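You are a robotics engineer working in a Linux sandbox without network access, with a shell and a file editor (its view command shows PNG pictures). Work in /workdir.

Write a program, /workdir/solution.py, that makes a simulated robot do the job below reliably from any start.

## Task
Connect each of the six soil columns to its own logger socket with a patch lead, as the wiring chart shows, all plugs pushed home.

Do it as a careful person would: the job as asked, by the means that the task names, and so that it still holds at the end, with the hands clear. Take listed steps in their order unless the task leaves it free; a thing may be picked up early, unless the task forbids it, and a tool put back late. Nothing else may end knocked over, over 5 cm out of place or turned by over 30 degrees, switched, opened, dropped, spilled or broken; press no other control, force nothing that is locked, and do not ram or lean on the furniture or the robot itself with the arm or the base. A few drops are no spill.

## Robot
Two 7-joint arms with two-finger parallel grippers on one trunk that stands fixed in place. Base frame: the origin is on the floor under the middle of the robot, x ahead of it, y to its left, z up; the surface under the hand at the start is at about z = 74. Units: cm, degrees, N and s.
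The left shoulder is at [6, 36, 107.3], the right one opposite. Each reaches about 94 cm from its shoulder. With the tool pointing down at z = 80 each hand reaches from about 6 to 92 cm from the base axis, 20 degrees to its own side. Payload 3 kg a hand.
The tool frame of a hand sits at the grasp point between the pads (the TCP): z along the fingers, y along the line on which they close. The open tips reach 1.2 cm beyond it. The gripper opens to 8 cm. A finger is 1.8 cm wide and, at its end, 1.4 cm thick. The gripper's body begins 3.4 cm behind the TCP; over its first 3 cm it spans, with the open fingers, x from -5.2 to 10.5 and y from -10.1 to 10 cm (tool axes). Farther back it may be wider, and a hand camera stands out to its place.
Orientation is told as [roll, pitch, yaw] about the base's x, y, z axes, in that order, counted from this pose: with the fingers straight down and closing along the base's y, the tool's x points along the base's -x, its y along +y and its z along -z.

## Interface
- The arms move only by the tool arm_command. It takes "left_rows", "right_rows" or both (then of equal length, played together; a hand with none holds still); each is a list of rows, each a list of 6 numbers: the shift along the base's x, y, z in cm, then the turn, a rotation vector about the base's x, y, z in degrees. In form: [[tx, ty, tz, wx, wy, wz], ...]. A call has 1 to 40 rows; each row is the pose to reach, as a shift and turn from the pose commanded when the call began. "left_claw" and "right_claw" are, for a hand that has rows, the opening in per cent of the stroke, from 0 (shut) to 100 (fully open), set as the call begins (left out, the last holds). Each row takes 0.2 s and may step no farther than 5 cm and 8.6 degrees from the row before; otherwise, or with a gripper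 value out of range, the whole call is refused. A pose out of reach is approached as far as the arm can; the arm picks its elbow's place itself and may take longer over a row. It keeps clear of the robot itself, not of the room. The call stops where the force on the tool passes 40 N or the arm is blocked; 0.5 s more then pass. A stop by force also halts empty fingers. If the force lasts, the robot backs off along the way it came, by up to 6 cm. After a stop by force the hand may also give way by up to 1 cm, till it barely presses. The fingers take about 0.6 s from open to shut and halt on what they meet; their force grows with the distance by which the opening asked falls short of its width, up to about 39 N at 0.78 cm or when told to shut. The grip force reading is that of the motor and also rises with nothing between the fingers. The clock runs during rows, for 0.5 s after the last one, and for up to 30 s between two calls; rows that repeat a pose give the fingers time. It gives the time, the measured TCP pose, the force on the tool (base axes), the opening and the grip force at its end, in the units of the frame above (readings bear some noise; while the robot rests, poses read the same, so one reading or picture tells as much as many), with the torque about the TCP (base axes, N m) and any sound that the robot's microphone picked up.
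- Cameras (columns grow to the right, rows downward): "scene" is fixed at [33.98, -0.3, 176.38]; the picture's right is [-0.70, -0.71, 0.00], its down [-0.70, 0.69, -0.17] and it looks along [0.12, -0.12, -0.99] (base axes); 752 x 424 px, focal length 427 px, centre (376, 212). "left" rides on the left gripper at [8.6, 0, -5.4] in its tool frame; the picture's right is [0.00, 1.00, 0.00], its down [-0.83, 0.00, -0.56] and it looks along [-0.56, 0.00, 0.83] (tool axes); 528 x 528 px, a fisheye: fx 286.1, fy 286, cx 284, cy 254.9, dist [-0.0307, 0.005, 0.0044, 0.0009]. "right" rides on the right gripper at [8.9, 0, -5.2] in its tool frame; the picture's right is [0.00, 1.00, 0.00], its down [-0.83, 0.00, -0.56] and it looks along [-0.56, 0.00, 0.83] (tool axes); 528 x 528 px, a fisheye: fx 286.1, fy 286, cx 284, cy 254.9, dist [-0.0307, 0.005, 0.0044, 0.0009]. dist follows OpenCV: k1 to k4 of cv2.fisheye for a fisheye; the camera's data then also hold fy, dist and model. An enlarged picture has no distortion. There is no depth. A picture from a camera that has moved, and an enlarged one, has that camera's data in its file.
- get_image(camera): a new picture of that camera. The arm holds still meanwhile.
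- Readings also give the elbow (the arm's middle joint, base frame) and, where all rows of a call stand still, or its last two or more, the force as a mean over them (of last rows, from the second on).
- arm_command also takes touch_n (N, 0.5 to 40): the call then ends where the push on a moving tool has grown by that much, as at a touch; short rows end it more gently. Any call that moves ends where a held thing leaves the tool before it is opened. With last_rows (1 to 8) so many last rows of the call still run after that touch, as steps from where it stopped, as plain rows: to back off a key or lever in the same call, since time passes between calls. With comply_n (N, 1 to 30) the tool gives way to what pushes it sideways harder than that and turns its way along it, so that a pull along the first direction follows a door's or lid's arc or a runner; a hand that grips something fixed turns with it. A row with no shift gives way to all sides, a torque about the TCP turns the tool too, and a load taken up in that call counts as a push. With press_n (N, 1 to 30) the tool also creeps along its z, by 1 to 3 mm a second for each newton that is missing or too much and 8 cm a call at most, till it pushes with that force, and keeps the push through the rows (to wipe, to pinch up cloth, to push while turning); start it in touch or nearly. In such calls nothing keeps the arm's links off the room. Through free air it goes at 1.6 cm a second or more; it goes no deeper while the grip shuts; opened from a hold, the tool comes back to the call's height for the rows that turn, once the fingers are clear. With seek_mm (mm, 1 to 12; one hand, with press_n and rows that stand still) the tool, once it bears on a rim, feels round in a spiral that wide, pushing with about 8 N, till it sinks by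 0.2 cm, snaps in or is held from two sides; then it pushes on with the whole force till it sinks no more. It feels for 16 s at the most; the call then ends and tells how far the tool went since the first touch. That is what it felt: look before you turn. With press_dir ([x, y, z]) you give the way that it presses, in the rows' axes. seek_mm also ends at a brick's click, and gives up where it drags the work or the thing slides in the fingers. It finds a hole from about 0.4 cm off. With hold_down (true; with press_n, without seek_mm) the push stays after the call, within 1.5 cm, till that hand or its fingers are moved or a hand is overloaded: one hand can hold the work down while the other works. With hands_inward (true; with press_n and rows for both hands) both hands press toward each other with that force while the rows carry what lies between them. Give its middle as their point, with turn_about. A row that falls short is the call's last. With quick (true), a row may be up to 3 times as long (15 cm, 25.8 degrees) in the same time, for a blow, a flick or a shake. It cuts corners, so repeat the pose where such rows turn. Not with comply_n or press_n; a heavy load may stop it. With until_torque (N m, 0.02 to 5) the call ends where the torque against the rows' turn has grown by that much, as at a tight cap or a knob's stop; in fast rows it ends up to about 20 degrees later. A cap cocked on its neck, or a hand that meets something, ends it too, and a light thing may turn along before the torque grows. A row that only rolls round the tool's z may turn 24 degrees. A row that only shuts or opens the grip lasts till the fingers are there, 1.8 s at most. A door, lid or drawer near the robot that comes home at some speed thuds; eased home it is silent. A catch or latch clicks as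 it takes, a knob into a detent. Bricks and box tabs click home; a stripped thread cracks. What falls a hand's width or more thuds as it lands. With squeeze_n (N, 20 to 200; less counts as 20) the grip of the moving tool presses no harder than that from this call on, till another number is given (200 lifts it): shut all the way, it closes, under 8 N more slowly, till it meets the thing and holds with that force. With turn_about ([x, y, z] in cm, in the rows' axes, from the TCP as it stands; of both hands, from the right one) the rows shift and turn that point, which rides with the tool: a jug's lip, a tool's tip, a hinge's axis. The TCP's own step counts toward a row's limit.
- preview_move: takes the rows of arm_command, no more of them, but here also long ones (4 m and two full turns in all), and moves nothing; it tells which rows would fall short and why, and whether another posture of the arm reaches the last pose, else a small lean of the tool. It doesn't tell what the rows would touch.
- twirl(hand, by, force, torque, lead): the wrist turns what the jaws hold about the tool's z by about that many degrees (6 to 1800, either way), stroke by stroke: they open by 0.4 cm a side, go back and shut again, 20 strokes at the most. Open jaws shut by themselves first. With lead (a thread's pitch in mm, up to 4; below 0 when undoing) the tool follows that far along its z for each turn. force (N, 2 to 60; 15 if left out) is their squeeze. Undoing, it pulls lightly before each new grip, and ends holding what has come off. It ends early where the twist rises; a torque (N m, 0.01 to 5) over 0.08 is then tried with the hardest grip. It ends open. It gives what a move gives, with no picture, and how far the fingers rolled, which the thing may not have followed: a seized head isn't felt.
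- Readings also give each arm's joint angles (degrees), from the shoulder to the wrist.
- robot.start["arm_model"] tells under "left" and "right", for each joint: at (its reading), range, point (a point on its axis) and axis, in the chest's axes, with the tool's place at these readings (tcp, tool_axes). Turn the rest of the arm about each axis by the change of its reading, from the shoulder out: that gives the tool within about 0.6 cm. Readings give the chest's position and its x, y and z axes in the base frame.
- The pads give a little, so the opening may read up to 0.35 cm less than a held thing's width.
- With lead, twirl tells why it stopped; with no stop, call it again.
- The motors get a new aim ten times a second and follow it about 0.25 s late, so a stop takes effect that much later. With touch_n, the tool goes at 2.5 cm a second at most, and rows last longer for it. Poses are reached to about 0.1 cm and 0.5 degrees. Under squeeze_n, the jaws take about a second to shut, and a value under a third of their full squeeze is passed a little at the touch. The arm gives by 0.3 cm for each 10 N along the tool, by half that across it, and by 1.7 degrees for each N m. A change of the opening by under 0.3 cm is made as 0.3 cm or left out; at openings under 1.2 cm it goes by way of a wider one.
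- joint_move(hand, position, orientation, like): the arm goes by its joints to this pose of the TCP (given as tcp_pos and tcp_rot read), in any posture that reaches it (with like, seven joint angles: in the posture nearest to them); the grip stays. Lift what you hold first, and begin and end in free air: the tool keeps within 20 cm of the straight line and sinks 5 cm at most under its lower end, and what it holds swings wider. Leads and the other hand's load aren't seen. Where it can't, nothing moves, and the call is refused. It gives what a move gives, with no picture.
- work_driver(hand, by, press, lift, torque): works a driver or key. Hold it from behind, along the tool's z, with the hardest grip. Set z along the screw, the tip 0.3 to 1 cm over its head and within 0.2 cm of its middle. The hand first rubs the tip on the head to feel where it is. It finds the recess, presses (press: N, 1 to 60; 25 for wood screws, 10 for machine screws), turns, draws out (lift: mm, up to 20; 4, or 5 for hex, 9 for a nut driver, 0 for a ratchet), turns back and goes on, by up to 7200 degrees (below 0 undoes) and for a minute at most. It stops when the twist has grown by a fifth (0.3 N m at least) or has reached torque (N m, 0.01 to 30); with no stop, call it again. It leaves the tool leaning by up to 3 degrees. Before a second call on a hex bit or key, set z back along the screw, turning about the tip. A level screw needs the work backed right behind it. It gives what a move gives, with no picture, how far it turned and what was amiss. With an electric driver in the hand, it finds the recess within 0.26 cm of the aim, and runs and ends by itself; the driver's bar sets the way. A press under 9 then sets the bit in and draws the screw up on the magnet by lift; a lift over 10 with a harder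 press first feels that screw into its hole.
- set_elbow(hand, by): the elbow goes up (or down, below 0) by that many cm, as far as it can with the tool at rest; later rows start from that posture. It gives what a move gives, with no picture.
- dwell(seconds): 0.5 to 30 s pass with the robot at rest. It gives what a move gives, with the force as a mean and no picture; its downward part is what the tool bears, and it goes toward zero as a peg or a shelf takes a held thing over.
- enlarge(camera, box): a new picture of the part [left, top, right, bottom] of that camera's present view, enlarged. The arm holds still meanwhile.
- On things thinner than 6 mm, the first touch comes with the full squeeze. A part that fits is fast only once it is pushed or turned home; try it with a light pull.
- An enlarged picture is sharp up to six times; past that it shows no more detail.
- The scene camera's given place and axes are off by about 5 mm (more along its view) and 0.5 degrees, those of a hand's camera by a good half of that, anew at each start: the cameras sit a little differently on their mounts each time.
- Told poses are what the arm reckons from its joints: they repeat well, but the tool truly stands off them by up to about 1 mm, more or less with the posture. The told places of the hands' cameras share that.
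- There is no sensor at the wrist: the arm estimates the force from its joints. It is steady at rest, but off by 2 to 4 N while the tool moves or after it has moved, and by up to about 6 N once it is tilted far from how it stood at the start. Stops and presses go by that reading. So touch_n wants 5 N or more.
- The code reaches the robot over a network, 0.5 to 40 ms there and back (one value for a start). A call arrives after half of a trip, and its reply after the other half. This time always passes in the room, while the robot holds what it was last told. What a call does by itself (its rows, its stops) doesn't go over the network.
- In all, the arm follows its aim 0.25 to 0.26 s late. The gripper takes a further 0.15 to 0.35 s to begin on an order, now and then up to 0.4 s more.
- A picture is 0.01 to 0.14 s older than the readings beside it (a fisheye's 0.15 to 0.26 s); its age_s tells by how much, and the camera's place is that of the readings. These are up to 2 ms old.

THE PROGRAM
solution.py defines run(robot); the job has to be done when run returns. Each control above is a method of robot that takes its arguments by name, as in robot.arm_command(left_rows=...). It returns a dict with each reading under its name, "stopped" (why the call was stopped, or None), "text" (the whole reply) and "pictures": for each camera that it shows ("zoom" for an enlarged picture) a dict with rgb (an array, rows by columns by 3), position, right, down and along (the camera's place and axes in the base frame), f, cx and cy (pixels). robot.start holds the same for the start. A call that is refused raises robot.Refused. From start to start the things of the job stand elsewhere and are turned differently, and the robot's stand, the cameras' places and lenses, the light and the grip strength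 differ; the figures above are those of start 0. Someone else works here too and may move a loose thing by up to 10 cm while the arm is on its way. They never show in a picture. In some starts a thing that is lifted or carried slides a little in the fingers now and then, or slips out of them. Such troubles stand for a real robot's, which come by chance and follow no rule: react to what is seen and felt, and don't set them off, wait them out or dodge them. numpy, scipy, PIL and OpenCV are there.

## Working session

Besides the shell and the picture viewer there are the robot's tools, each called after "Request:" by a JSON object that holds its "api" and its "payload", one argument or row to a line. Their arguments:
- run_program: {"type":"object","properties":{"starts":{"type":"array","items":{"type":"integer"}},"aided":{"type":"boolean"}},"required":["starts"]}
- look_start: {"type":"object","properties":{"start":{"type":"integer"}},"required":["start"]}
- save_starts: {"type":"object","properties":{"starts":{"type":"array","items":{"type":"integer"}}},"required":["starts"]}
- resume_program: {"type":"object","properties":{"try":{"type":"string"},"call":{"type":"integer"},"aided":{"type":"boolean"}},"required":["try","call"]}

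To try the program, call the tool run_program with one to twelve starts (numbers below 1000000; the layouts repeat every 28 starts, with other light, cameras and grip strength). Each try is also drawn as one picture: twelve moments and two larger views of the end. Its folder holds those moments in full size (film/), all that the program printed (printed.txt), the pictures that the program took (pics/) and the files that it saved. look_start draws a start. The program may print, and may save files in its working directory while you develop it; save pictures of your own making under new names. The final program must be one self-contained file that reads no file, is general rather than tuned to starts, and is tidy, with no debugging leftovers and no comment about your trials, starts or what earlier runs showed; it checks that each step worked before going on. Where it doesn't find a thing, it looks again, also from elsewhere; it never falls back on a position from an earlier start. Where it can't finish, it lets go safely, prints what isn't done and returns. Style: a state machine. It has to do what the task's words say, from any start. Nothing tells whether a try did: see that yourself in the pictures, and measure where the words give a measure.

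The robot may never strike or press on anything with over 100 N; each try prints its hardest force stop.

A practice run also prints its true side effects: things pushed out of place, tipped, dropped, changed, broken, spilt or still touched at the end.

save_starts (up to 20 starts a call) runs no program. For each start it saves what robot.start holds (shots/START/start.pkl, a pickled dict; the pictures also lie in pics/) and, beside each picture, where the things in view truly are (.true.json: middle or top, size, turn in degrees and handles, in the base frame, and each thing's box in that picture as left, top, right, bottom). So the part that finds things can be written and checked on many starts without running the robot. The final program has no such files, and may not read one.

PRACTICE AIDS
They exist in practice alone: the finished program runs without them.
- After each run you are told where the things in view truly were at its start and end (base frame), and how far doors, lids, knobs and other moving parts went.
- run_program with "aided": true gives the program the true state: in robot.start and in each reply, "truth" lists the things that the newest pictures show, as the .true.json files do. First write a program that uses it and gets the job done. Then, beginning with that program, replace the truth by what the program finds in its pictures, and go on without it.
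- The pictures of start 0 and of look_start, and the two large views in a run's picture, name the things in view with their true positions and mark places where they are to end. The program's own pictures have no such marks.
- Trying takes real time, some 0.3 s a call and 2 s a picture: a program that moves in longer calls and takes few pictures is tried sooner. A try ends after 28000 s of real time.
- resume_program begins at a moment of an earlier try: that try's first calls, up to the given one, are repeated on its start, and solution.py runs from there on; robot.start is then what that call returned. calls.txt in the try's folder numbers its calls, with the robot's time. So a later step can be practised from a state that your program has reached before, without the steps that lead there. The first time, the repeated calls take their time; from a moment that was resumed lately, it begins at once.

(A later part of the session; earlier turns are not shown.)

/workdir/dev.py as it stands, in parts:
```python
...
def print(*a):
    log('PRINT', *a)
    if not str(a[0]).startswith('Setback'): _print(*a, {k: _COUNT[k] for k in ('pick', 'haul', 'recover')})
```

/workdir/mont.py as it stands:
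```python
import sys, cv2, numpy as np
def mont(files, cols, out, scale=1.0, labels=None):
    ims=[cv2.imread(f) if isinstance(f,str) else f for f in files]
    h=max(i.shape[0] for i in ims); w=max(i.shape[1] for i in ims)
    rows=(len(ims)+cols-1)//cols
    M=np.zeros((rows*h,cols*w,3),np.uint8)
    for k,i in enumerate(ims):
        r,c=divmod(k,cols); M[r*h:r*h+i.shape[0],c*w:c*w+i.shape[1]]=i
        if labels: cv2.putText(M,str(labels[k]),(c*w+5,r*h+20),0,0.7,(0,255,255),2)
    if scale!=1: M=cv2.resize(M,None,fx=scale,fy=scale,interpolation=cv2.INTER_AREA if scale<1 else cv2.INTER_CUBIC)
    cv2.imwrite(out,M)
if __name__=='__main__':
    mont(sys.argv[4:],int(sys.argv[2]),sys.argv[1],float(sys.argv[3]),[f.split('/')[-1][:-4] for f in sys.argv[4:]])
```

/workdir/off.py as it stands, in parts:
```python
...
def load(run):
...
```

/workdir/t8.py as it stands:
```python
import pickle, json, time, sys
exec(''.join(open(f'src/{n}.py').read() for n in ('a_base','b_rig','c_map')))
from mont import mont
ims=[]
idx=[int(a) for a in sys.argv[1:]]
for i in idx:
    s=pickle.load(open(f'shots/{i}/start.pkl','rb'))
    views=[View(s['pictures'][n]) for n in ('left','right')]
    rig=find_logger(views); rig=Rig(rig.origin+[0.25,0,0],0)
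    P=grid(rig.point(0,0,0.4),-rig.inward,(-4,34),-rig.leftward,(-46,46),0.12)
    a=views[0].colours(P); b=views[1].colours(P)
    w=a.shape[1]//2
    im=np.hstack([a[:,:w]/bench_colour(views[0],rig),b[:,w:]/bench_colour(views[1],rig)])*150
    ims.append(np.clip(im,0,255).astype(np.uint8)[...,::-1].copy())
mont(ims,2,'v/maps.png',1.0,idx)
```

```bash
cd /workdir && sed -n 1,150p runs/012*/log.txt | cut -c1-230
```

```text
== calibrate None socket None plug None
#1 t1 l calibrate n3  gap>8.0 -> [ 63.08  16.07 105.65] y0.0 t-0.1 F [0. 0. 0.] gap 8.0  
#2 pic l measure_mount<calibrate
   measure_mount ([-0.23, -0.06, 0.15], 0.85)
#3 t2 r calibrate n3  gap>8.0 -> [ 53.61 -35.36 108.85] y0.0 t-0.0 F [-0.1  0.   0. ] gap 8.0  
#4 pic r measure_mount<calibrate
   measure_mount ([-0.65, -0.23, -0.38], 0.71)
== find_rig None socket None plug None
#5 pic l find_rig
#6 pic r find_rig
== measure_rig None socket None plug None
#7 t5 r park<use<view_from n10   -> [ 39.96 -49.96 107.97] y0.0 t-0.0 F [ 1.6 -0.6 -0.1] gap 8.0  
#8 t8 l view_from<measure_rig n12   -> [56.3  -5.71 83.99] y-1.5 t15.0 F [-0.9 -1.2 -0.5] gap 8.0  
#9 pic l view_from<measure_rig
#10 t11 l view_from<measure_rig n12   -> [56.89 12.32 84.07] y-1.6 t14.9 F [ 0.2  0.  -0.5] gap 8.0  
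#11 pic l view_from<measure_rig
#12 t15 l park<use<view_from n17   -> [ 39.97  49.98 107.91] y0.3 t0.1 F [ 0.1 -1.5  0.6] gap 8.0  
#13 t19 r view_from<measure_rig n15   -> [ 56.06 -17.76  84.04] y-1.5 t15.0 F [ 0.9 -0.1 -0.2] gap 8.0  
#14 pic r view_from<measure_rig
#15 t21 r view_from<measure_rig n11   -> [ 55.6  -35.75  84.01] y-1.5 t15.1 F [-0.8  0.   0.6] gap 8.0  
#16 pic r view_from<measure_rig
== read_chart None socket None plug None
#17 t25 r view_from<read_chart n10   -> [ 63.   -24.06 105.  ] y0.1 t14.7 F [ 0.6 -1.6 -0.3] gap 8.0  
#18 pic r view_from<read_chart
#19 t28 r park<use<view_from n13   -> [ 39.96 -49.94 107.96] y0.0 t0.3 F [0.4 0.2 0.8] gap 8.0  
#20 t32 l view_from<read_chart n18   -> [ 62.96  -0.11 105.02] y0.1 t14.8 F [-0.4 -1.4 -1.8] gap 8.0  
#21 pic l view_from<read_chart
   match_soils ((2, 0, 4, 1, 5, 3), 0.08, 0.16)
   match_soils ((2, 0, 4, 1, 5, 3), 0.07, 0.12)
== plan_wiring None socket None plug None
#22 t35 l view_from<overview<plan_wiring n8   -> [ 52.87   3.85 100.06] y-0.1 t-14.7 F [ 0.9 -0.8 -0.4] gap 8.0  
#23 pic l view_from<overview<plan_wiring
#24 t39 l park<use<view_from n17   -> [ 39.94  50.04 107.95] y0.0 t-0.0 F [-0.2 -1.1 -0.8] gap 8.0  
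#25 t42 r view_from<overview<plan_wiring n11   -> [ 53.02 -28.14 100.01] y0.0 t-15.1 F [-0.7  0.3 -0.1] gap 8.0  
#26 pic r view_from<overview<plan_wiring
== survey orange socket 10 plug None
#27 t43 r view_from<overview<survey n3   -> [ 52.94 -29.29 100.03] y0.5 t-15.1 F [-0.5  1.1  0.1] gap 8.0  
#28 pic r view_from<overview<survey
   loose_plugs (([58.99, -27.11, 74.6], 117.00, 0.63), ([62.58, -25.3, 74.6], 115.00, 0.61))
   is_covered False
   is_covered False
== haul orange socket 10 plug ([-4.4, -13.2, 0.6], 115.00, 0.61)
   loose_plugs (([58.99, -27.11, 74.6], 117.00, 0.63), ([62.58, -25.3, 74.6], 115.00, 0.61))
   choose_cable_grip (([65.07, -50.95, 75.43], 13.41, 18), 26.54)
   choose_laying (-5.39, [42.46, -16.16, 104.54], [42.53, -42.7, 76.2])
#29 t48 r haul n13  gap>2.3 -> [ 65.1  -50.96  83.42] y13.1 t18.3 F [-0.5 -0.8  0.6] gap 2.29  
#30 pic r close_map<haul
#31 t50 r grasp<haul n4   -> [ 65.15 -51.08  78.41] y13.7 t17.8 F [ 1.9 -0.5  0.6] gap 2.29  
#32 t52 r grasp<haul n8 {'touch_n': 7.0}  -> [ 65.11 -51.17  75.45] y13.2 t17.9 F [-0.8 -1.6  0.7] gap 2.29  
#33 t54 r set_gap<grasp<haul n6  gap>0.0 -> [ 65.12 -51.17  75.45] y13.2 t17.9 F [-0.9 -1.5  0.7] gap 0.25  
#34 t78 r haul n17 {'touch_n': 10.0}  -> [ 42.38 -16.17 104.5 ] y7.9 t-0.0 F [ 1.2 -1.4  0.3] gap 0.25  
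#35 t94 r haul n12 {'touch_n': 10.0}  -> [ 42.53 -42.7   76.22] y8.0 t-0.0 F [1.4 0.6 0.9] gap 0.25  
#36 t96 r set_gap<let_go<haul n6  gap>2.3 -> [ 42.53 -42.7   76.22] y8.5 t-0.0 F [1.1 0.5 0.5] gap 2.26  
#37 t98 r let_go<haul n6   -> [ 42.56 -42.7   84.22] y8.0 t0.4 F [ 0.4 -0.9  0.2] gap 2.26  
== survey orange socket 10 plug ([-4.4, -13.2, 0.6], 115.00, 0.61)
#38 t101 r view_from<overview<survey n13   -> [ 52.99 -16.16  99.99] y0.4 t-15.5 F [ 0.   0.7 -0.6] gap 2.26  
#39 pic r view_from<overview<survey
   loose_plugs (([46.26, -16.45, 74.6], 88.00, 0.84), ([39.16, -18.06, 74.6], 97.00, 0.69))
   is_covered False
   is_covered False
== pick orange socket 10 plug ([-20.7, -4.3, 0.6], 88.00, 0.84)
#40 t106 r pick n19  gap>2.3 -> [ 46.26 -16.43  82.59] y88.1 t22.1 F [1.8 0.4 0.1] gap 2.26  
#41 pic r close_map<pick
   loose_plugs (([46.21, -15.75, 74.6], 87.00, 0.69))
#42 t108 r grasp<pick n4   -> [ 46.15 -16.24  78.6 ] y86.8 t22.1 F [ 0.4 -1.3  0.3] gap 2.26  
#43 t110 r grasp<pick n9 {'touch_n': 7.0}  -> [ 46.16 -16.26  75.57] y86.8 t22.1 F [ 0.6 -0.6  0.2] gap 2.26  
#44 t112 r set_gap<grasp<pick n6  gap>0.0 -> [ 46.16 -16.26  75.57] y86.8 t22.1 F [ 0.8 -0.7  0.4] gap 1.12  
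== carry orange socket 10 plug ([-20.7, -4.3, 0.6], 88.00, 0.84)
#45 t128 r carry n19 {'touch_n': 10.0}  -> [ 60.04 -38.6   83.5 ] y0.6 t21.9 F [-0.6 -0.3  0.3] gap 1.12  
== insert orange socket 10 plug ([-20.7, -4.3, 0.6], 88.00, 0.84)
#46 t130 r insert n5 {'touch_n': 10.0}  -> [ 61.53 -38.58  79.62] y-0.1 t22.0 F [-0.2 -0.2  0.8] gap 1.12  
#47 pic r insert
   fit_plug ([-0.26, 0.13, -2.92], 0.64)
#48 t132 r insert n4 {'touch_n': 10.0}  -> [ 63.41 -38.63  79.59] y0.4 t22.0 F [-0.5 -0.2  0.7] gap 1.12  
#49 t141 r push_home<insert n5 {'press_n': 29.0, 'press_dir': [0.9999963386746872, 0.0027060371801546856, 0.0], 'seek_mm': 6}  -> [ 65.27 -38.53  79.54] y0.2 t21.5 F [-1.1 -0.5 -1.4] gap 1.12 stopped in row 5 (right hand): it sank
#50 t145 r push_home<insert n16   -> [ 65.74 -38.54  79.46] y0.1 t20.9 F [-25.9  -0.2   4.5] gap 1.12  
   push_home True
== release orange socket 10 plug ([-20.7, -4.3, 0.6], 88.00, 0.84)
#51 t148 r set_gap<release n6  gap>2.3 -> [ 65.73 -38.54  79.47] y0.0 t21.0 F [-1.2 -0.5  1.4] gap 2.33  
#52 t149 r release n6   -> [ 66.6  -38.48  86.52] y0.3 t21.3 F [ 0.4 -0.4  0.5] gap 2.33  
!! SETBACK the right hand did not get to [ 65.7 -38.5  86.5]
PRINT Setback: the right hand did not get to [ 65.7 -38.5  86.5]
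== recover orange socket 10 plug ([-20.7, -4.3, 0.6], 88.00, 0.84)
== survey orange socket 10 plug ([-20.7, -4.3, 0.6], 88.00, 0.84)
#53 t152 r view_from<overview<survey n12   -> [ 52.92 -17.35 100.02] y0.0 t-14.7 F [0.6 0.  0.8] gap 2.33  
#54 pic r view_from<overview<survey
   loose_plugs (([39.06, -18.47, 74.6], 95.00, 0.66))
#55 t155 r view_from<overview<survey n8   -> [ 53.   -32.19  99.98] y0.1 t-15.0 F [0.4 0.6 0.5] gap 2.33  
#56 pic r view_from<overview<survey
   loose_plugs (([39.06, -18.37, 74.6], 97.00, 0.61))
#57 t159 r view_from<overview<survey n12   -> [52.94 -2.2  99.93] y0.4 t-15.4 F [ 0.7 -1.1  0.8] gap 2.33  
#58 pic r view_from<overview<survey
   loose_plugs (([39.06, -18.57, 74.6], 94.00, 0.53))
   is_covered False
== pick orange socket 10 plug ([-27.9, -6.3, 0.6], 95.00, 0.66)
#59 t163 r pick n20  gap>2.3 -> [ 39.08 -18.48  82.65] y94.9 t22.4 F [ 0.5 -0.4  0.2] gap 2.33  
#60 pic r close_map<pick
   loose_plugs (([38.96, -17.97, 74.6], 94.00, 0.75))
#61 t165 r grasp<pick n4   -> [ 38.97 -18.5   78.65] y94.1 t21.8 F [0.1 0.  0.6] gap 2.33  
#62 t167 r grasp<pick n9 {'touch_n': 7.0}  -> [ 39.   -18.4   75.49] y93.9 t22.1 F [ 1.1 -0.3  0.6] gap 2.33  
#63 t169 r set_gap<grasp<pick n6  gap>0.0 -> [ 39.05 -18.46  75.49] y93.9 t22.1 F [ 0.1 -0.5  0.3] gap 1.12  
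== carry orange socket 10 plug ([-27.9, -6.3, 0.6], 95.00, 0.66)
#64 t188 r carry n20 {'touch_n': 10.0}  -> [ 60.   -38.59  83.49] y0.1 t22.0 F [-1.5 -0.7  0.4] gap 1.12  
== insert orange socket 10 plug ([-27.9, -6.3, 0.6], 95.00, 0.66)
#65 t191 r insert n5 {'touch_n': 10.0}  -> [ 61.42 -38.53  79.78] y0.4 t22.0 F [-3.1 -1.9  6.8] gap 1.12  
#66 pic r insert
   fit_plug ([-0.36, 0.64, 19.0], 0.58)
!! SETBACK the orange plug has turned in the fingers
PRINT Setback: the orange plug has turned in the fingers
== recover orange socket 10 plug ([-27.9, -6.3, 0.6], 95.00, 0.66)
#67 t196 r let_go<recover n5 {'touch_n': 10.0}  -> [ 53.14 -38.58  79.63] y0.2 t21.9 F [0.3 0.1 0.8] gap 1.12  
#68 t198 r let_go<recover n3 {'touch_n': 10.0}  -> [ 53.17 -38.57  75.98] y0.2 t21.8 F [ 1.5 -0.3  2. ] gap 1.12  
#69 t200 r set_gap<let_go<recover n6  gap>2.3 -> [ 53.17 -38.57  75.99] y0.2 t21.9 F [ 1.3 -0.1  1.8] gap 2.29  
#70 t202 r let_go<recover n6   -> [ 53.07 -38.6   84.  ] y0.2 t21.8 F [ 0.9 -1.  -0.3] gap 2.33  
== survey orange socket 10 plug ([-27.9, -6.3, 0.6], 95.00, 0.66)
#71 t204 r view_from<overview<survey n11   -> [ 52.97 -18.39 100.  ] y0.1 t-14.8 F [-0.2  0.5 -0.4] gap 2.33  
#72 pic r view_from<overview<survey
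   loose_plugs (([60.21, -34.61, 74.6], 11.00, 0.54))
#73 t207 r view_from<overview<survey n8   -> [ 53.06 -33.51 100.01] y0.2 t-15.2 F [1.4 1.  0.3] gap 2.33  
#74 pic r view_from<overview<survey
   loose_plugs (([60.41, -34.71, 74.6], 9.00, 0.63))
#75 t210 r view_from<overview<survey n12   -> [52.94 -3.4  99.98] y0.2 t-15.2 F [-0.1 -0.4  0.9] gap 2.33  
#76 pic r view_from<overview<survey
   loose_plugs (([60.11, -34.61, 74.6], 13.00, 0.64))
   is_covered False
== haul orange socket 10 plug ([-6.8, -22.5, 0.6], 11.00, 0.54)
   loose_plugs (([60.21, -34.61, 74.6], 11.00, 0.54))
   choose_cable_grip (([56.1, -35.53, 75.21], 6.24, 0), 4.16)
   choose_laying (2.56, [56.01, -34.42, 82.16], [51.99, -35.51, 76.2])
#77 t215 r haul n15  gap>2.3 -> [ 56.05 -35.51  83.25] y6.2 t0.2 F [0.4 0.4 0.9] gap 2.33  
#78 pic r close_map<haul
#79 t216 r grasp<haul n4   -> [ 56.1  -35.49  78.17] y6.2 t0.2 F [-0.2 -0.5  1.4] gap 2.33  
#80 t218 r grasp<haul n8 {'touch_n': 7.0}  -> [ 56.11 -35.5   75.25] y6.2 t0.2 F [ 0.4 -0.3  1. ] gap 2.29  
#81 t220 r set_gap<grasp<haul n6  gap>0.0 -> [ 56.11 -35.49  75.26] y6.2 t-0.2 F [-0.1 -0.6  1.6] gap 0.25  
#82 t226 r haul n6 {'touch_n': 10.0}  -> [ 56.05 -34.47  82.13] y9.0 t-0.0 F [-0.6  0.5  1. ] gap 0.25  
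#83 t230 r haul n4 {'touch_n': 10.0}  -> [ 51.97 -35.46  76.21] y9.0 t-0.0 F [ 0.3 -0.4  0.5] gap 0.25  
#84 t232 r set_gap<let_go<haul n6  gap>2.3 -> [ 51.97 -35.49  76.2 ] y8.7 t0.2 F [-0.3  0.4  0.8] gap 2.33  
#85 t233 r let_go<haul n6   -> [ 51.97 -35.45  84.18] y8.6 t0.2 F [ 0.3 -0.3  0.2] gap 2.33  
== survey orange socket 10 plug ([-6.8, -22.5, 0.6], 11.00, 0.54)
#86 t235 r view_from<overview<survey n6   -> [ 52.95 -34.4  100.02] y0.2 t-14.9 F [-0.4 -0.3  0.4] gap 2.33  
#87 pic r view_from<overview<survey
   loose_plugs (([57.8, -33.21, 74.6], 14.00, 0.70))
#88 t237 r view_from<overview<survey n7   -> [ 53.08 -44.23 100.02] y0.3 t-15.2 F [-0.1  1.2  1. ] gap 2.33  
#89 pic r view_from<overview<survey
   loose_plugs (([57.9, -33.11, 74.6], 18.00, 0.69))
#90 t240 r view_from<overview<survey n11   -> [ 52.95 -19.33  99.98] y0.3 t-15.1 F [-0.1 -0.7  1. ] gap 2.33  
#91 pic r view_from<overview<survey
   loose_plugs (([57.7, -33.21, 74.6], 14.00, 0.59))
   is_covered False
== pick orange socket 10 plug ([-9.2, -21.1, 0.6], 14.00, 0.70)
```

```bash
cd /workdir && python3 t8.py 0 1 2 3 4 5 6 7 && python3 - <<'E'
import json,glob
for s in range(28):
    f=glob.glob(f'/workdir/shots/{s}/pics/*scene*.true.json')[0]
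    d=json.load(open(f))
    out=[]
    for t in d['things']:
        if 'plug' in t['name']:
            p=t['centre']
            out.append(f"{t['name'][:1]}({p[0]:.0f},{p[1]:.0f}{'' if abs(p[2]-74.6)<0.2 else ',z%.1f'%p[2]})")
    lg=[t['centre'] for t in d['things'] if 'logger' in t['name']][:1]
    print(s,lg,' '.join(sorted(out)))
E
```

```text
0 [] b(47,-20) b(51,-22) g(49,-11) g(52,-6) p(60,-6) p(64,-6) r(38,-8) r(42,-9) y(40,-26) y(44,-28)
1 [] b(53,-17) b(56,-15) g(54,-7) g(58,-7) p(62,-4) p(66,-3) r(44,-0) r(47,1) y(46,-28) y(49,-30)
2 [] b(58,0) b(61,1) g(60,15) g(64,16) p(71,8) p(74,6) r(50,12) r(54,12) y(50,-0) y(53,-2)
3 [] b(52,-21) b(56,-20) g(50,-4) g(55,-4) p(60,-15) p(64,-14) r(45,-11) r(49,-11) y(44,-24) y(48,-25)
4 [] b(59,-15) b(63,-15) g(46,2) g(50,0) p(58,7) p(62,6) r(42,10) r(46,10) y(46,-18) y(50,-18)
5 [] b(58,-21) b(62,-20) g(57,-6) g(61,-8) p(67,-1) p(71,-2) r(50,3) r(54,3) y(50,-20) y(54,-21)
6 [] b(55,-20) b(60,-21) g(58,3) g(62,1) p(70,4) p(74,5) r(49,2) r(53,1) y(50,-8) y(54,-10)
7 [] b(52,-9) b(56,-8) g(53,1) g(57,0) p(64,5) p(68,4) r(43,-4) r(47,-4) y(44,-23) y(48,-23)
8 [] b(58,-5) b(62,-4) g(58,19) g(62,18) p(65,5) p(68,4) r(50,5) r(54,6) y(48,-9) y(52,-9)
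9 [] b(48,-29) b(53,-28) g(48,-10) g(52,-10) p(58,-14) p(61,-16) r(42,-4) r(46,-3) y(38,-24) y(42,-24)
10 [] b(59,-6) b(63,-7) g(56,2) g(60,3) p(68,8) p(72,6) r(50,10) r(53,8) y(49,-4) y(53,-5)
11 [] b(58,-14) b(63,-14) g(58,5) g(62,6) p(67,4) p(71,4) r(51,12) r(55,12) y(50,-20) y(53,-22)
12 [] b(53,-26) b(57,-27,z74.8) g(51,-10) g(55,-9) p(64,1) p(68,-0) r(51,2) r(55,2) y(45,-18) y(49,-19)
13 [] b(47,-7) b(51,-6) g(45,1) g(49,2) p(60,12) p(64,12) r(42,10) r(46,11) y(42,-15) y(46,-14)
14 [] b(58,-18) b(61,-16) g(59,-5) g(63,-4) p(69,-1) p(72,2) r(51,5) r(55,6) y(49,-11) y(53,-12)
15 [] b(51,-16) b(55,-18) g(55,-3) g(58,-4) p(62,-12) p(66,-12) r(46,-6) r(50,-6) y(51,-31) y(55,-32)
16 [] b(52,-20) b(56,-22) g(56,-3) g(60,-3) p(56,-15) p(60,-16) r(44,-12) r(48,-12) y(44,-23) y(46,-23)
17 [] b(48,-26) b(51,-28) g(46,-16) g(50,-15) p(60,-16) p(64,-14) r(41,-9) r(45,-8) y(39,-33) y(42,-32)
18 [] b(49,0) b(53,-0) g(51,14) g(55,14) p(66,19) p(69,18) r(44,7) r(48,7) y(55,-11,z74.8) y(58,-11)
19 [] b(53,-8) b(57,-8) g(54,-1) g(58,-1) p(65,7) p(69,7) r(43,2) r(47,2) y(51,-25) y(55,-25)
20 [] b(54,-13) b(57,-12) g(53,0) g(56,1) p(66,14) p(70,15) r(43,2) r(47,2) y(45,-7) y(48,-8)
21 [] b(58,-14) b(62,-13) g(59,20) g(63,19) p(71,15) p(74,13) r(49,17) r(53,16) y(49,5) y(53,5)
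22 [] b(52,-20) b(56,-19) g(55,8) g(59,8) p(63,-1) p(67,0) r(46,-3) r(50,-3) y(44,-23) y(48,-24)
23 [] b(56,-12) b(60,-11) g(59,-5) g(63,-4) p(69,6) p(73,3) r(50,-2) r(54,-4) y(51,-24) y(55,-25)
24 [] b(52,-22) b(56,-22) g(55,2) g(59,1) p(64,-8) p(68,-5) r(46,-6) r(50,-7) y(46,-29) y(50,-28)
25 [] b(54,-21) b(58,-21) g(53,4) g(57,5) p(66,-1) p(70,1) r(45,-2) r(49,-4) y(47,-21) y(50,-23)
26 [] b(54,-16) b(58,-15) g(56,-8) g(60,-7) p(71,-8) p(75,-8) r(48,1) r(52,2) y(52,-26) y(55,-27)
27 [] b(47,-27) b(51,-28) g(45,-13) g(49,-12) p(62,-14) p(65,-16) r(39,-6) r(43,-5) y(39,-24) y(43,-26)
```

View /workdir/v/maps.png

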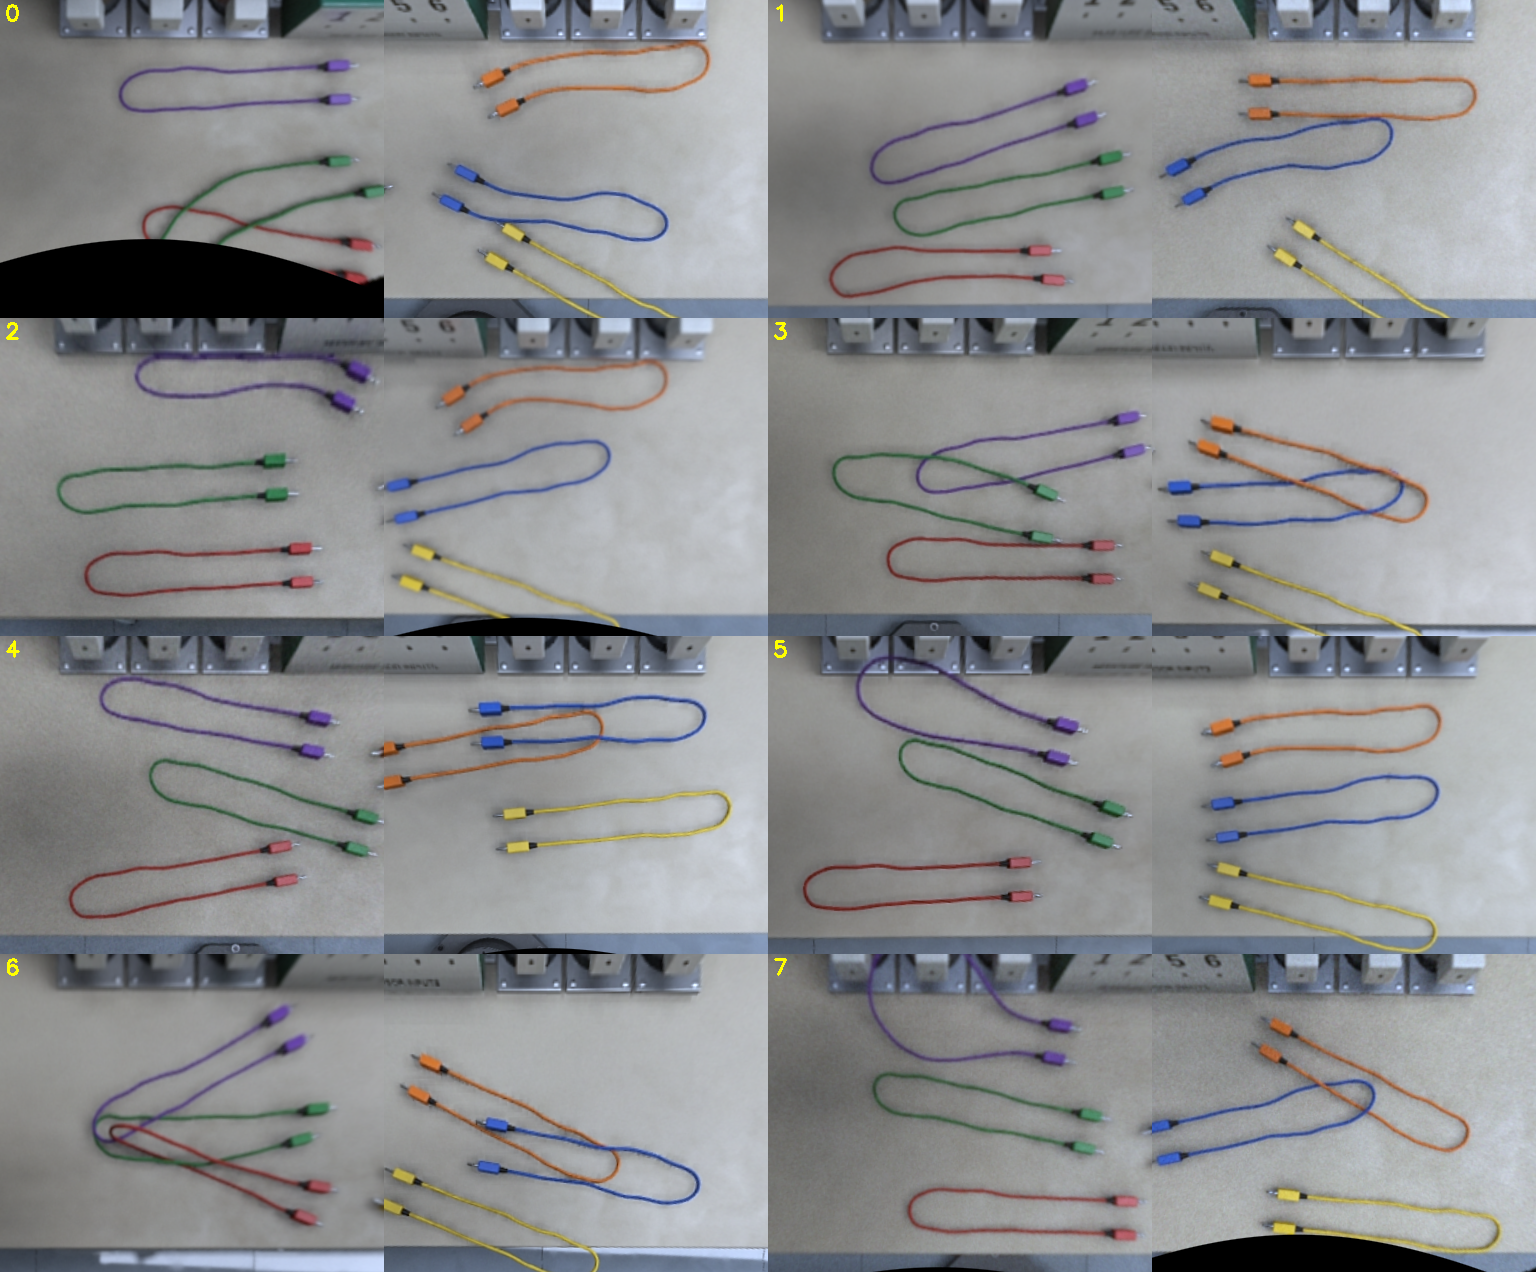

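```bash
cd /workdir && python3 - <<'E'
import pickle, json
s=pickle.load(open('shots/0/start.pkl','rb'))
print(s.keys())
print(json.dumps(s['arm_model']['right'],indent=None))
E
grep -n "^R " runs/013*/log.txt | sed -n 25,45p | cut -c1-200; grep -n "SETBACK" runs/012*/log.txt | cut -c1-150 | head -60
```

```text
dict_keys(['stopped', 'text', 't', 'left_tcp_pos', 'left_tcp_rot', 'left_ft_force', 'left_ft_torque', 'left_finger_gap', 'left_finger_force', 'left_joint angles', 'left_elbow', 'right_tcp_pos', 'right_tcp_rot', 'right_ft_force', 'right_ft_torque', 'right_finger_gap', 'right_finger_force', 'right_joint angles', 'right_elbow', 'chest position', 'chest axes', 'pictures', 'arm_model'])
{"at": [1.14, -12.99, -0.34, 130.47, -0.09, 62.52, 0.86], "range": [[-164.0, 164.0], [-99.0, 99.0], [-164.0, 164.0], [6.0, 174.0], [-164.0, 164.0], [-33.0, 179.0], [-209.0, 119.0]], "point": [[6.0, -36.0, 0.0], [6.0, -36.0, 0.0], [-1.1, -36.14, 30.79], [6.93, -36.03, 32.65], [44.81, -35.49, 22.25], [44.81, -35.49, 22.25], [53.61, -35.36, 11.55]], "axis": [[0.0, 0.0, 1.0], [-0.0198, 0.9998, 0.0], [-0.2248, -0.0045, 0.9744], [-0.014, 0.9999, 0.0013], [0.8871, 0.0131, -0.4613], [-0.0147, 0.9999, 0.0], [0.0002, 0.0, -1.0]], "slides": [false, false, false, false, false, false, false], "tcp": [53.61, -35.36, 1.55], "tool_axes": [[-1.0, 0.0002, -0.0002], [0.0002, 1.0, 0.0], [0.0002, 0.0, -1.0]]}
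114:R 55 -10 220 1 [11, 38, 19, 108, -19, 56, -178] 1 [39, 42, -23, 113, 39, 11, -14] 1 [58, 8, -44, 119, 10, 70, 8] reset [11, 6, 4, 119, 4, 69, 13] 2s
118:R 48 3 -110 1 [105, 85, -77, 100, 69, 86, 119] 1 [77, 78, -70, 108, 97, 50, -35] 1 [90, 60, -94, 115, 54, 95, -24] reset [11, 6, 4, 119, 3, 69, 13] 4s
122:R 48 3 -80 1 [93, 52, -48, 111, 29, 49, 111] 1 [27, 39, -12, 116, 13, 7, 5] 1 [34, 7, -20, 119, 6, 70, 11] reset [10, 6, 5, 119, 4, 69, 13] 2s
126:R 48 3 -40 1 [47, 33, -1, 119, -38, 32, 118] 1 [6, 38, 4, 114, -33, 9, 40] 1 [-8, 7, 23, 119, 1, 69, 15] reset [10, 6, 5, 119, 3, 69, 13] 1s
130:R 48 3 40 1 [41, 32, -2, 131, -27, -4, 26] 1 [15, 38, -4, 116, -14, 8, 26] 1 [9, 6, 6, 119, 4, 69, 13] 
134:R 48 3 90 1 [16, 34, 25, 129, 17, 8, -70] 1 [34, 40, -18, 114, 30, 10, -7] 1 [49, 7, -35, 119, 8, 69, 10] reset [15, 6, -1, 120, 4, 69, 13] 2s
139:R 48 3 140 1 [16, 36, 23, 118, 11, 34, -114] 1 [37, 41, -21, 114, 36, 10, -11] 1 [57, 8, -44, 119, 9, 70, 9] reset [11, 6, 4, 119, 3, 69, 13] 2s
145:R 48 3 180 1 [18, 40, 23, 108, -3, 50, -140] 1 [38, 41, -22, 114, 37, 11, -12] 1 [58, 8, -45, 120, 10, 70, 8] reset [10, 6, 5, 119, 3, 69, 13] 2s
151:R 48 3 220 1 [21, 42, 24, 103, -17, 59, -166] 1 [37, 41, -21, 114, 37, 11, -13] 1 [58, 9, -45, 119, 10, 70, 8] reset [10, 6, 5, 119, 4, 69, 13] 2s
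155:R 62 -30 -110 1 [54, 47, -44, 114, 21, 44, 109] 1 [21, 38, -8, 116, 1, 7, 14] 1 [22, 6, -8, 120, 5, 69, 12] 
159:R 62 -30 -80 1 [31, 34, -21, 122, -18, 28, 109] 1 [8, 38, 2, 114, -28, 9, 37] 1 [-4, 6, 19, 120, 2, 69, 14] reset [5, 6, 10, 120, 3, 69, 14] 1s
163:R 62 -30 -40 1 [20, 31, -15, 128, -41, 10, 88] 1 [4, 38, 6, 114, -35, 10, 42] 1 [-13, 7, 29, 120, 1, 69, 15] reset [5, 6, 10, 120, 3, 69, 14] 1s
167:R 62 -30 40 1 [-9, 32, 18, 130, 37, 4, -72] 1 [33, 40, -17, 115, 28, 9, -6] 1 [50, 8, -36, 119, 8, 69, 9] reset [11, 6, 4, 120, 3, 69, 13] 2s
171:R 62 -30 90 1 [-7, 32, 11, 122, 30, 29, -114] 1 [37, 41, -21, 114, 37, 10, -12] 1 [56, 8, -42, 119, 9, 70, 9] reset [11, 6, 4, 119, 4, 69, 13] 2s
175:R 62 -30 140 1 [-6, 36, 10, 111, 10, 49, -145] 1 [38, 41, -22, 114, 36, 11, -11] 1 [57, 8, -44, 120, 9, 69, 9] reset [11, 6, 3, 119, 4, 69, 13] 2s
181:R 62 -30 180 1 [-4, 38, 10, 106, -5, 56, -171] 1 [39, 42, -22, 113, 39, 11, -14] 1 [58, 9, -44, 119, 10, 70, 8] reset [12, 6, 3, 119, 4, 69, 13] 2s
187:R 62 -30 220 1 [-2, 37, 11, 109, -21, 54, -196] 1 [39, 42, -23, 113, 38, 11, -12] 1 [58, 8, -45, 120, 10, 69, 8] reset [11, 6, 4, 120, 4, 69, 13] 2s
81:!! SETBACK the right hand did not get to [ 65.7 -38.5  86.5]
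108:!! SETBACK the orange plug has turned in the fingers
161:!! SETBACK the right hand did not get to [ 61.5 -38.6  79.6]
190:!! SETBACK the right hand did not get to [ 61.5 -38.6  79.6]
243:!! SETBACK the right hand did not get to [ 61.5 -38.6  79.6]
317:!! SETBACK the left hand did not get to [ 50.  -15.1 105. ]
337:!! SETBACK the purple cable is no longer where it was seen
354:!! SETBACK the purple cable is no longer where it was seen
371:!! SETBACK the purple cable is no longer where it was seen
432:!! SETBACK the right hand did not get to [ 65.8 -13.9  86.5]
474:!! SETBACK the blue cable is no longer where it was seen
545:!! SETBACK the fingers closed to 0.0 cm, not on the blue cable alone
569:!! SETBACK the fingers closed to 0.0 cm, not on the blue cable alone
611:!! SETBACK the green plug is out of the right hand's reach
621:!! SETBACK the green plug is out of the right hand's reach
638:!! SETBACK the fingers met something on the way down
659:!! SETBACK the left hand did not get to [ 49.9  -3.8 105. ]
702:!! SETBACK the left hand did not get to [ 59.9 -10.3  83.5]
721:!! SETBACK the fingers met something on the way down
737:!! SETBACK the red cable is out of the right hand's reach
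757:!! SETBACK the left hand did not get to [ 47.  -16.6  99.9]
784:!! SETBACK the fingers met something on the way down
799:!! SETBACK the red cable is out of the left hand's reach
859:!! SETBACK the yellow plug does not go in
886:!! SETBACK the right hand did not get to [ 60.  -30.1  83.5]
962:!! SETBACK the yellow cable is out of the right hand's reach
980:!! SETBACK the yellow cable is out of the right hand's reach
998:!! SETBACK the yellow cable is out of the right hand's reach
1020:!! SETBACK the fingers closed to 0.0 cm, not on the yellow cable alone
1040:!! SETBACK the orange cable is out of the right hand's reach
1058:!! SETBACK the orange cable is out of the right hand's reach
1076:!! SETBACK the orange cable is out of the right hand's reach
1094:!! SETBACK the orange cable is out of the right hand's reach
1105:!! SETBACK the right hand did not get out of the way
1116:!! SETBACK the right hand did not get out of the way
1127:!! SETBACK the right hand did not get out of the way
1138:!! SETBACK the right hand did not get out of the way
1149:!! SETBACK the right hand did not get out of the way
1160:!! SETBACK the right hand did not get out of the way
1178:!! SETBACK the blue cable is out of the right hand's reach
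1196:!! SETBACK the blue cable is out of the right hand's reach
1214:!! SETBACK the blue cable is out of the right hand's reach
1232:!! SETBACK the blue cable is out of the right hand's reach
1243:!! SETBACK the right hand did not get out of the way
1254:!! SETBACK the right hand did not get out of the way
1265:!! SETBACK the right hand did not get out of the way
1276:!! SETBACK the right hand did not get out of the way
1287:!! SETBACK the right hand did not get out of the way
1298:!! SETBACK the right hand did not get out of the way
1309:!! SETBACK the red plug is out of the right hand's reach
1320:!! SETBACK the red plug is out of the right hand's reach
1334:!! SETBACK the red cable is out of the right hand's reach
1348:!! SETBACK the red cable is out of the right hand's reach
1362:!! SETBACK the red cable is out of the right hand's reach
1380:!! SETBACK the yellow cable is out of the right hand's reach
1398:!! SETBACK the yellow cable is out of the right hand's reach
1416:!! SETBACK the yellow cable is out of the right hand's reach
1434:!! SETBACK the yellow cable is out of the right hand's reach
1452:!! SETBACK the orange cable is out of the right hand's reach
1470:!! SETBACK the orange cable is out of the right hand's reach
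```

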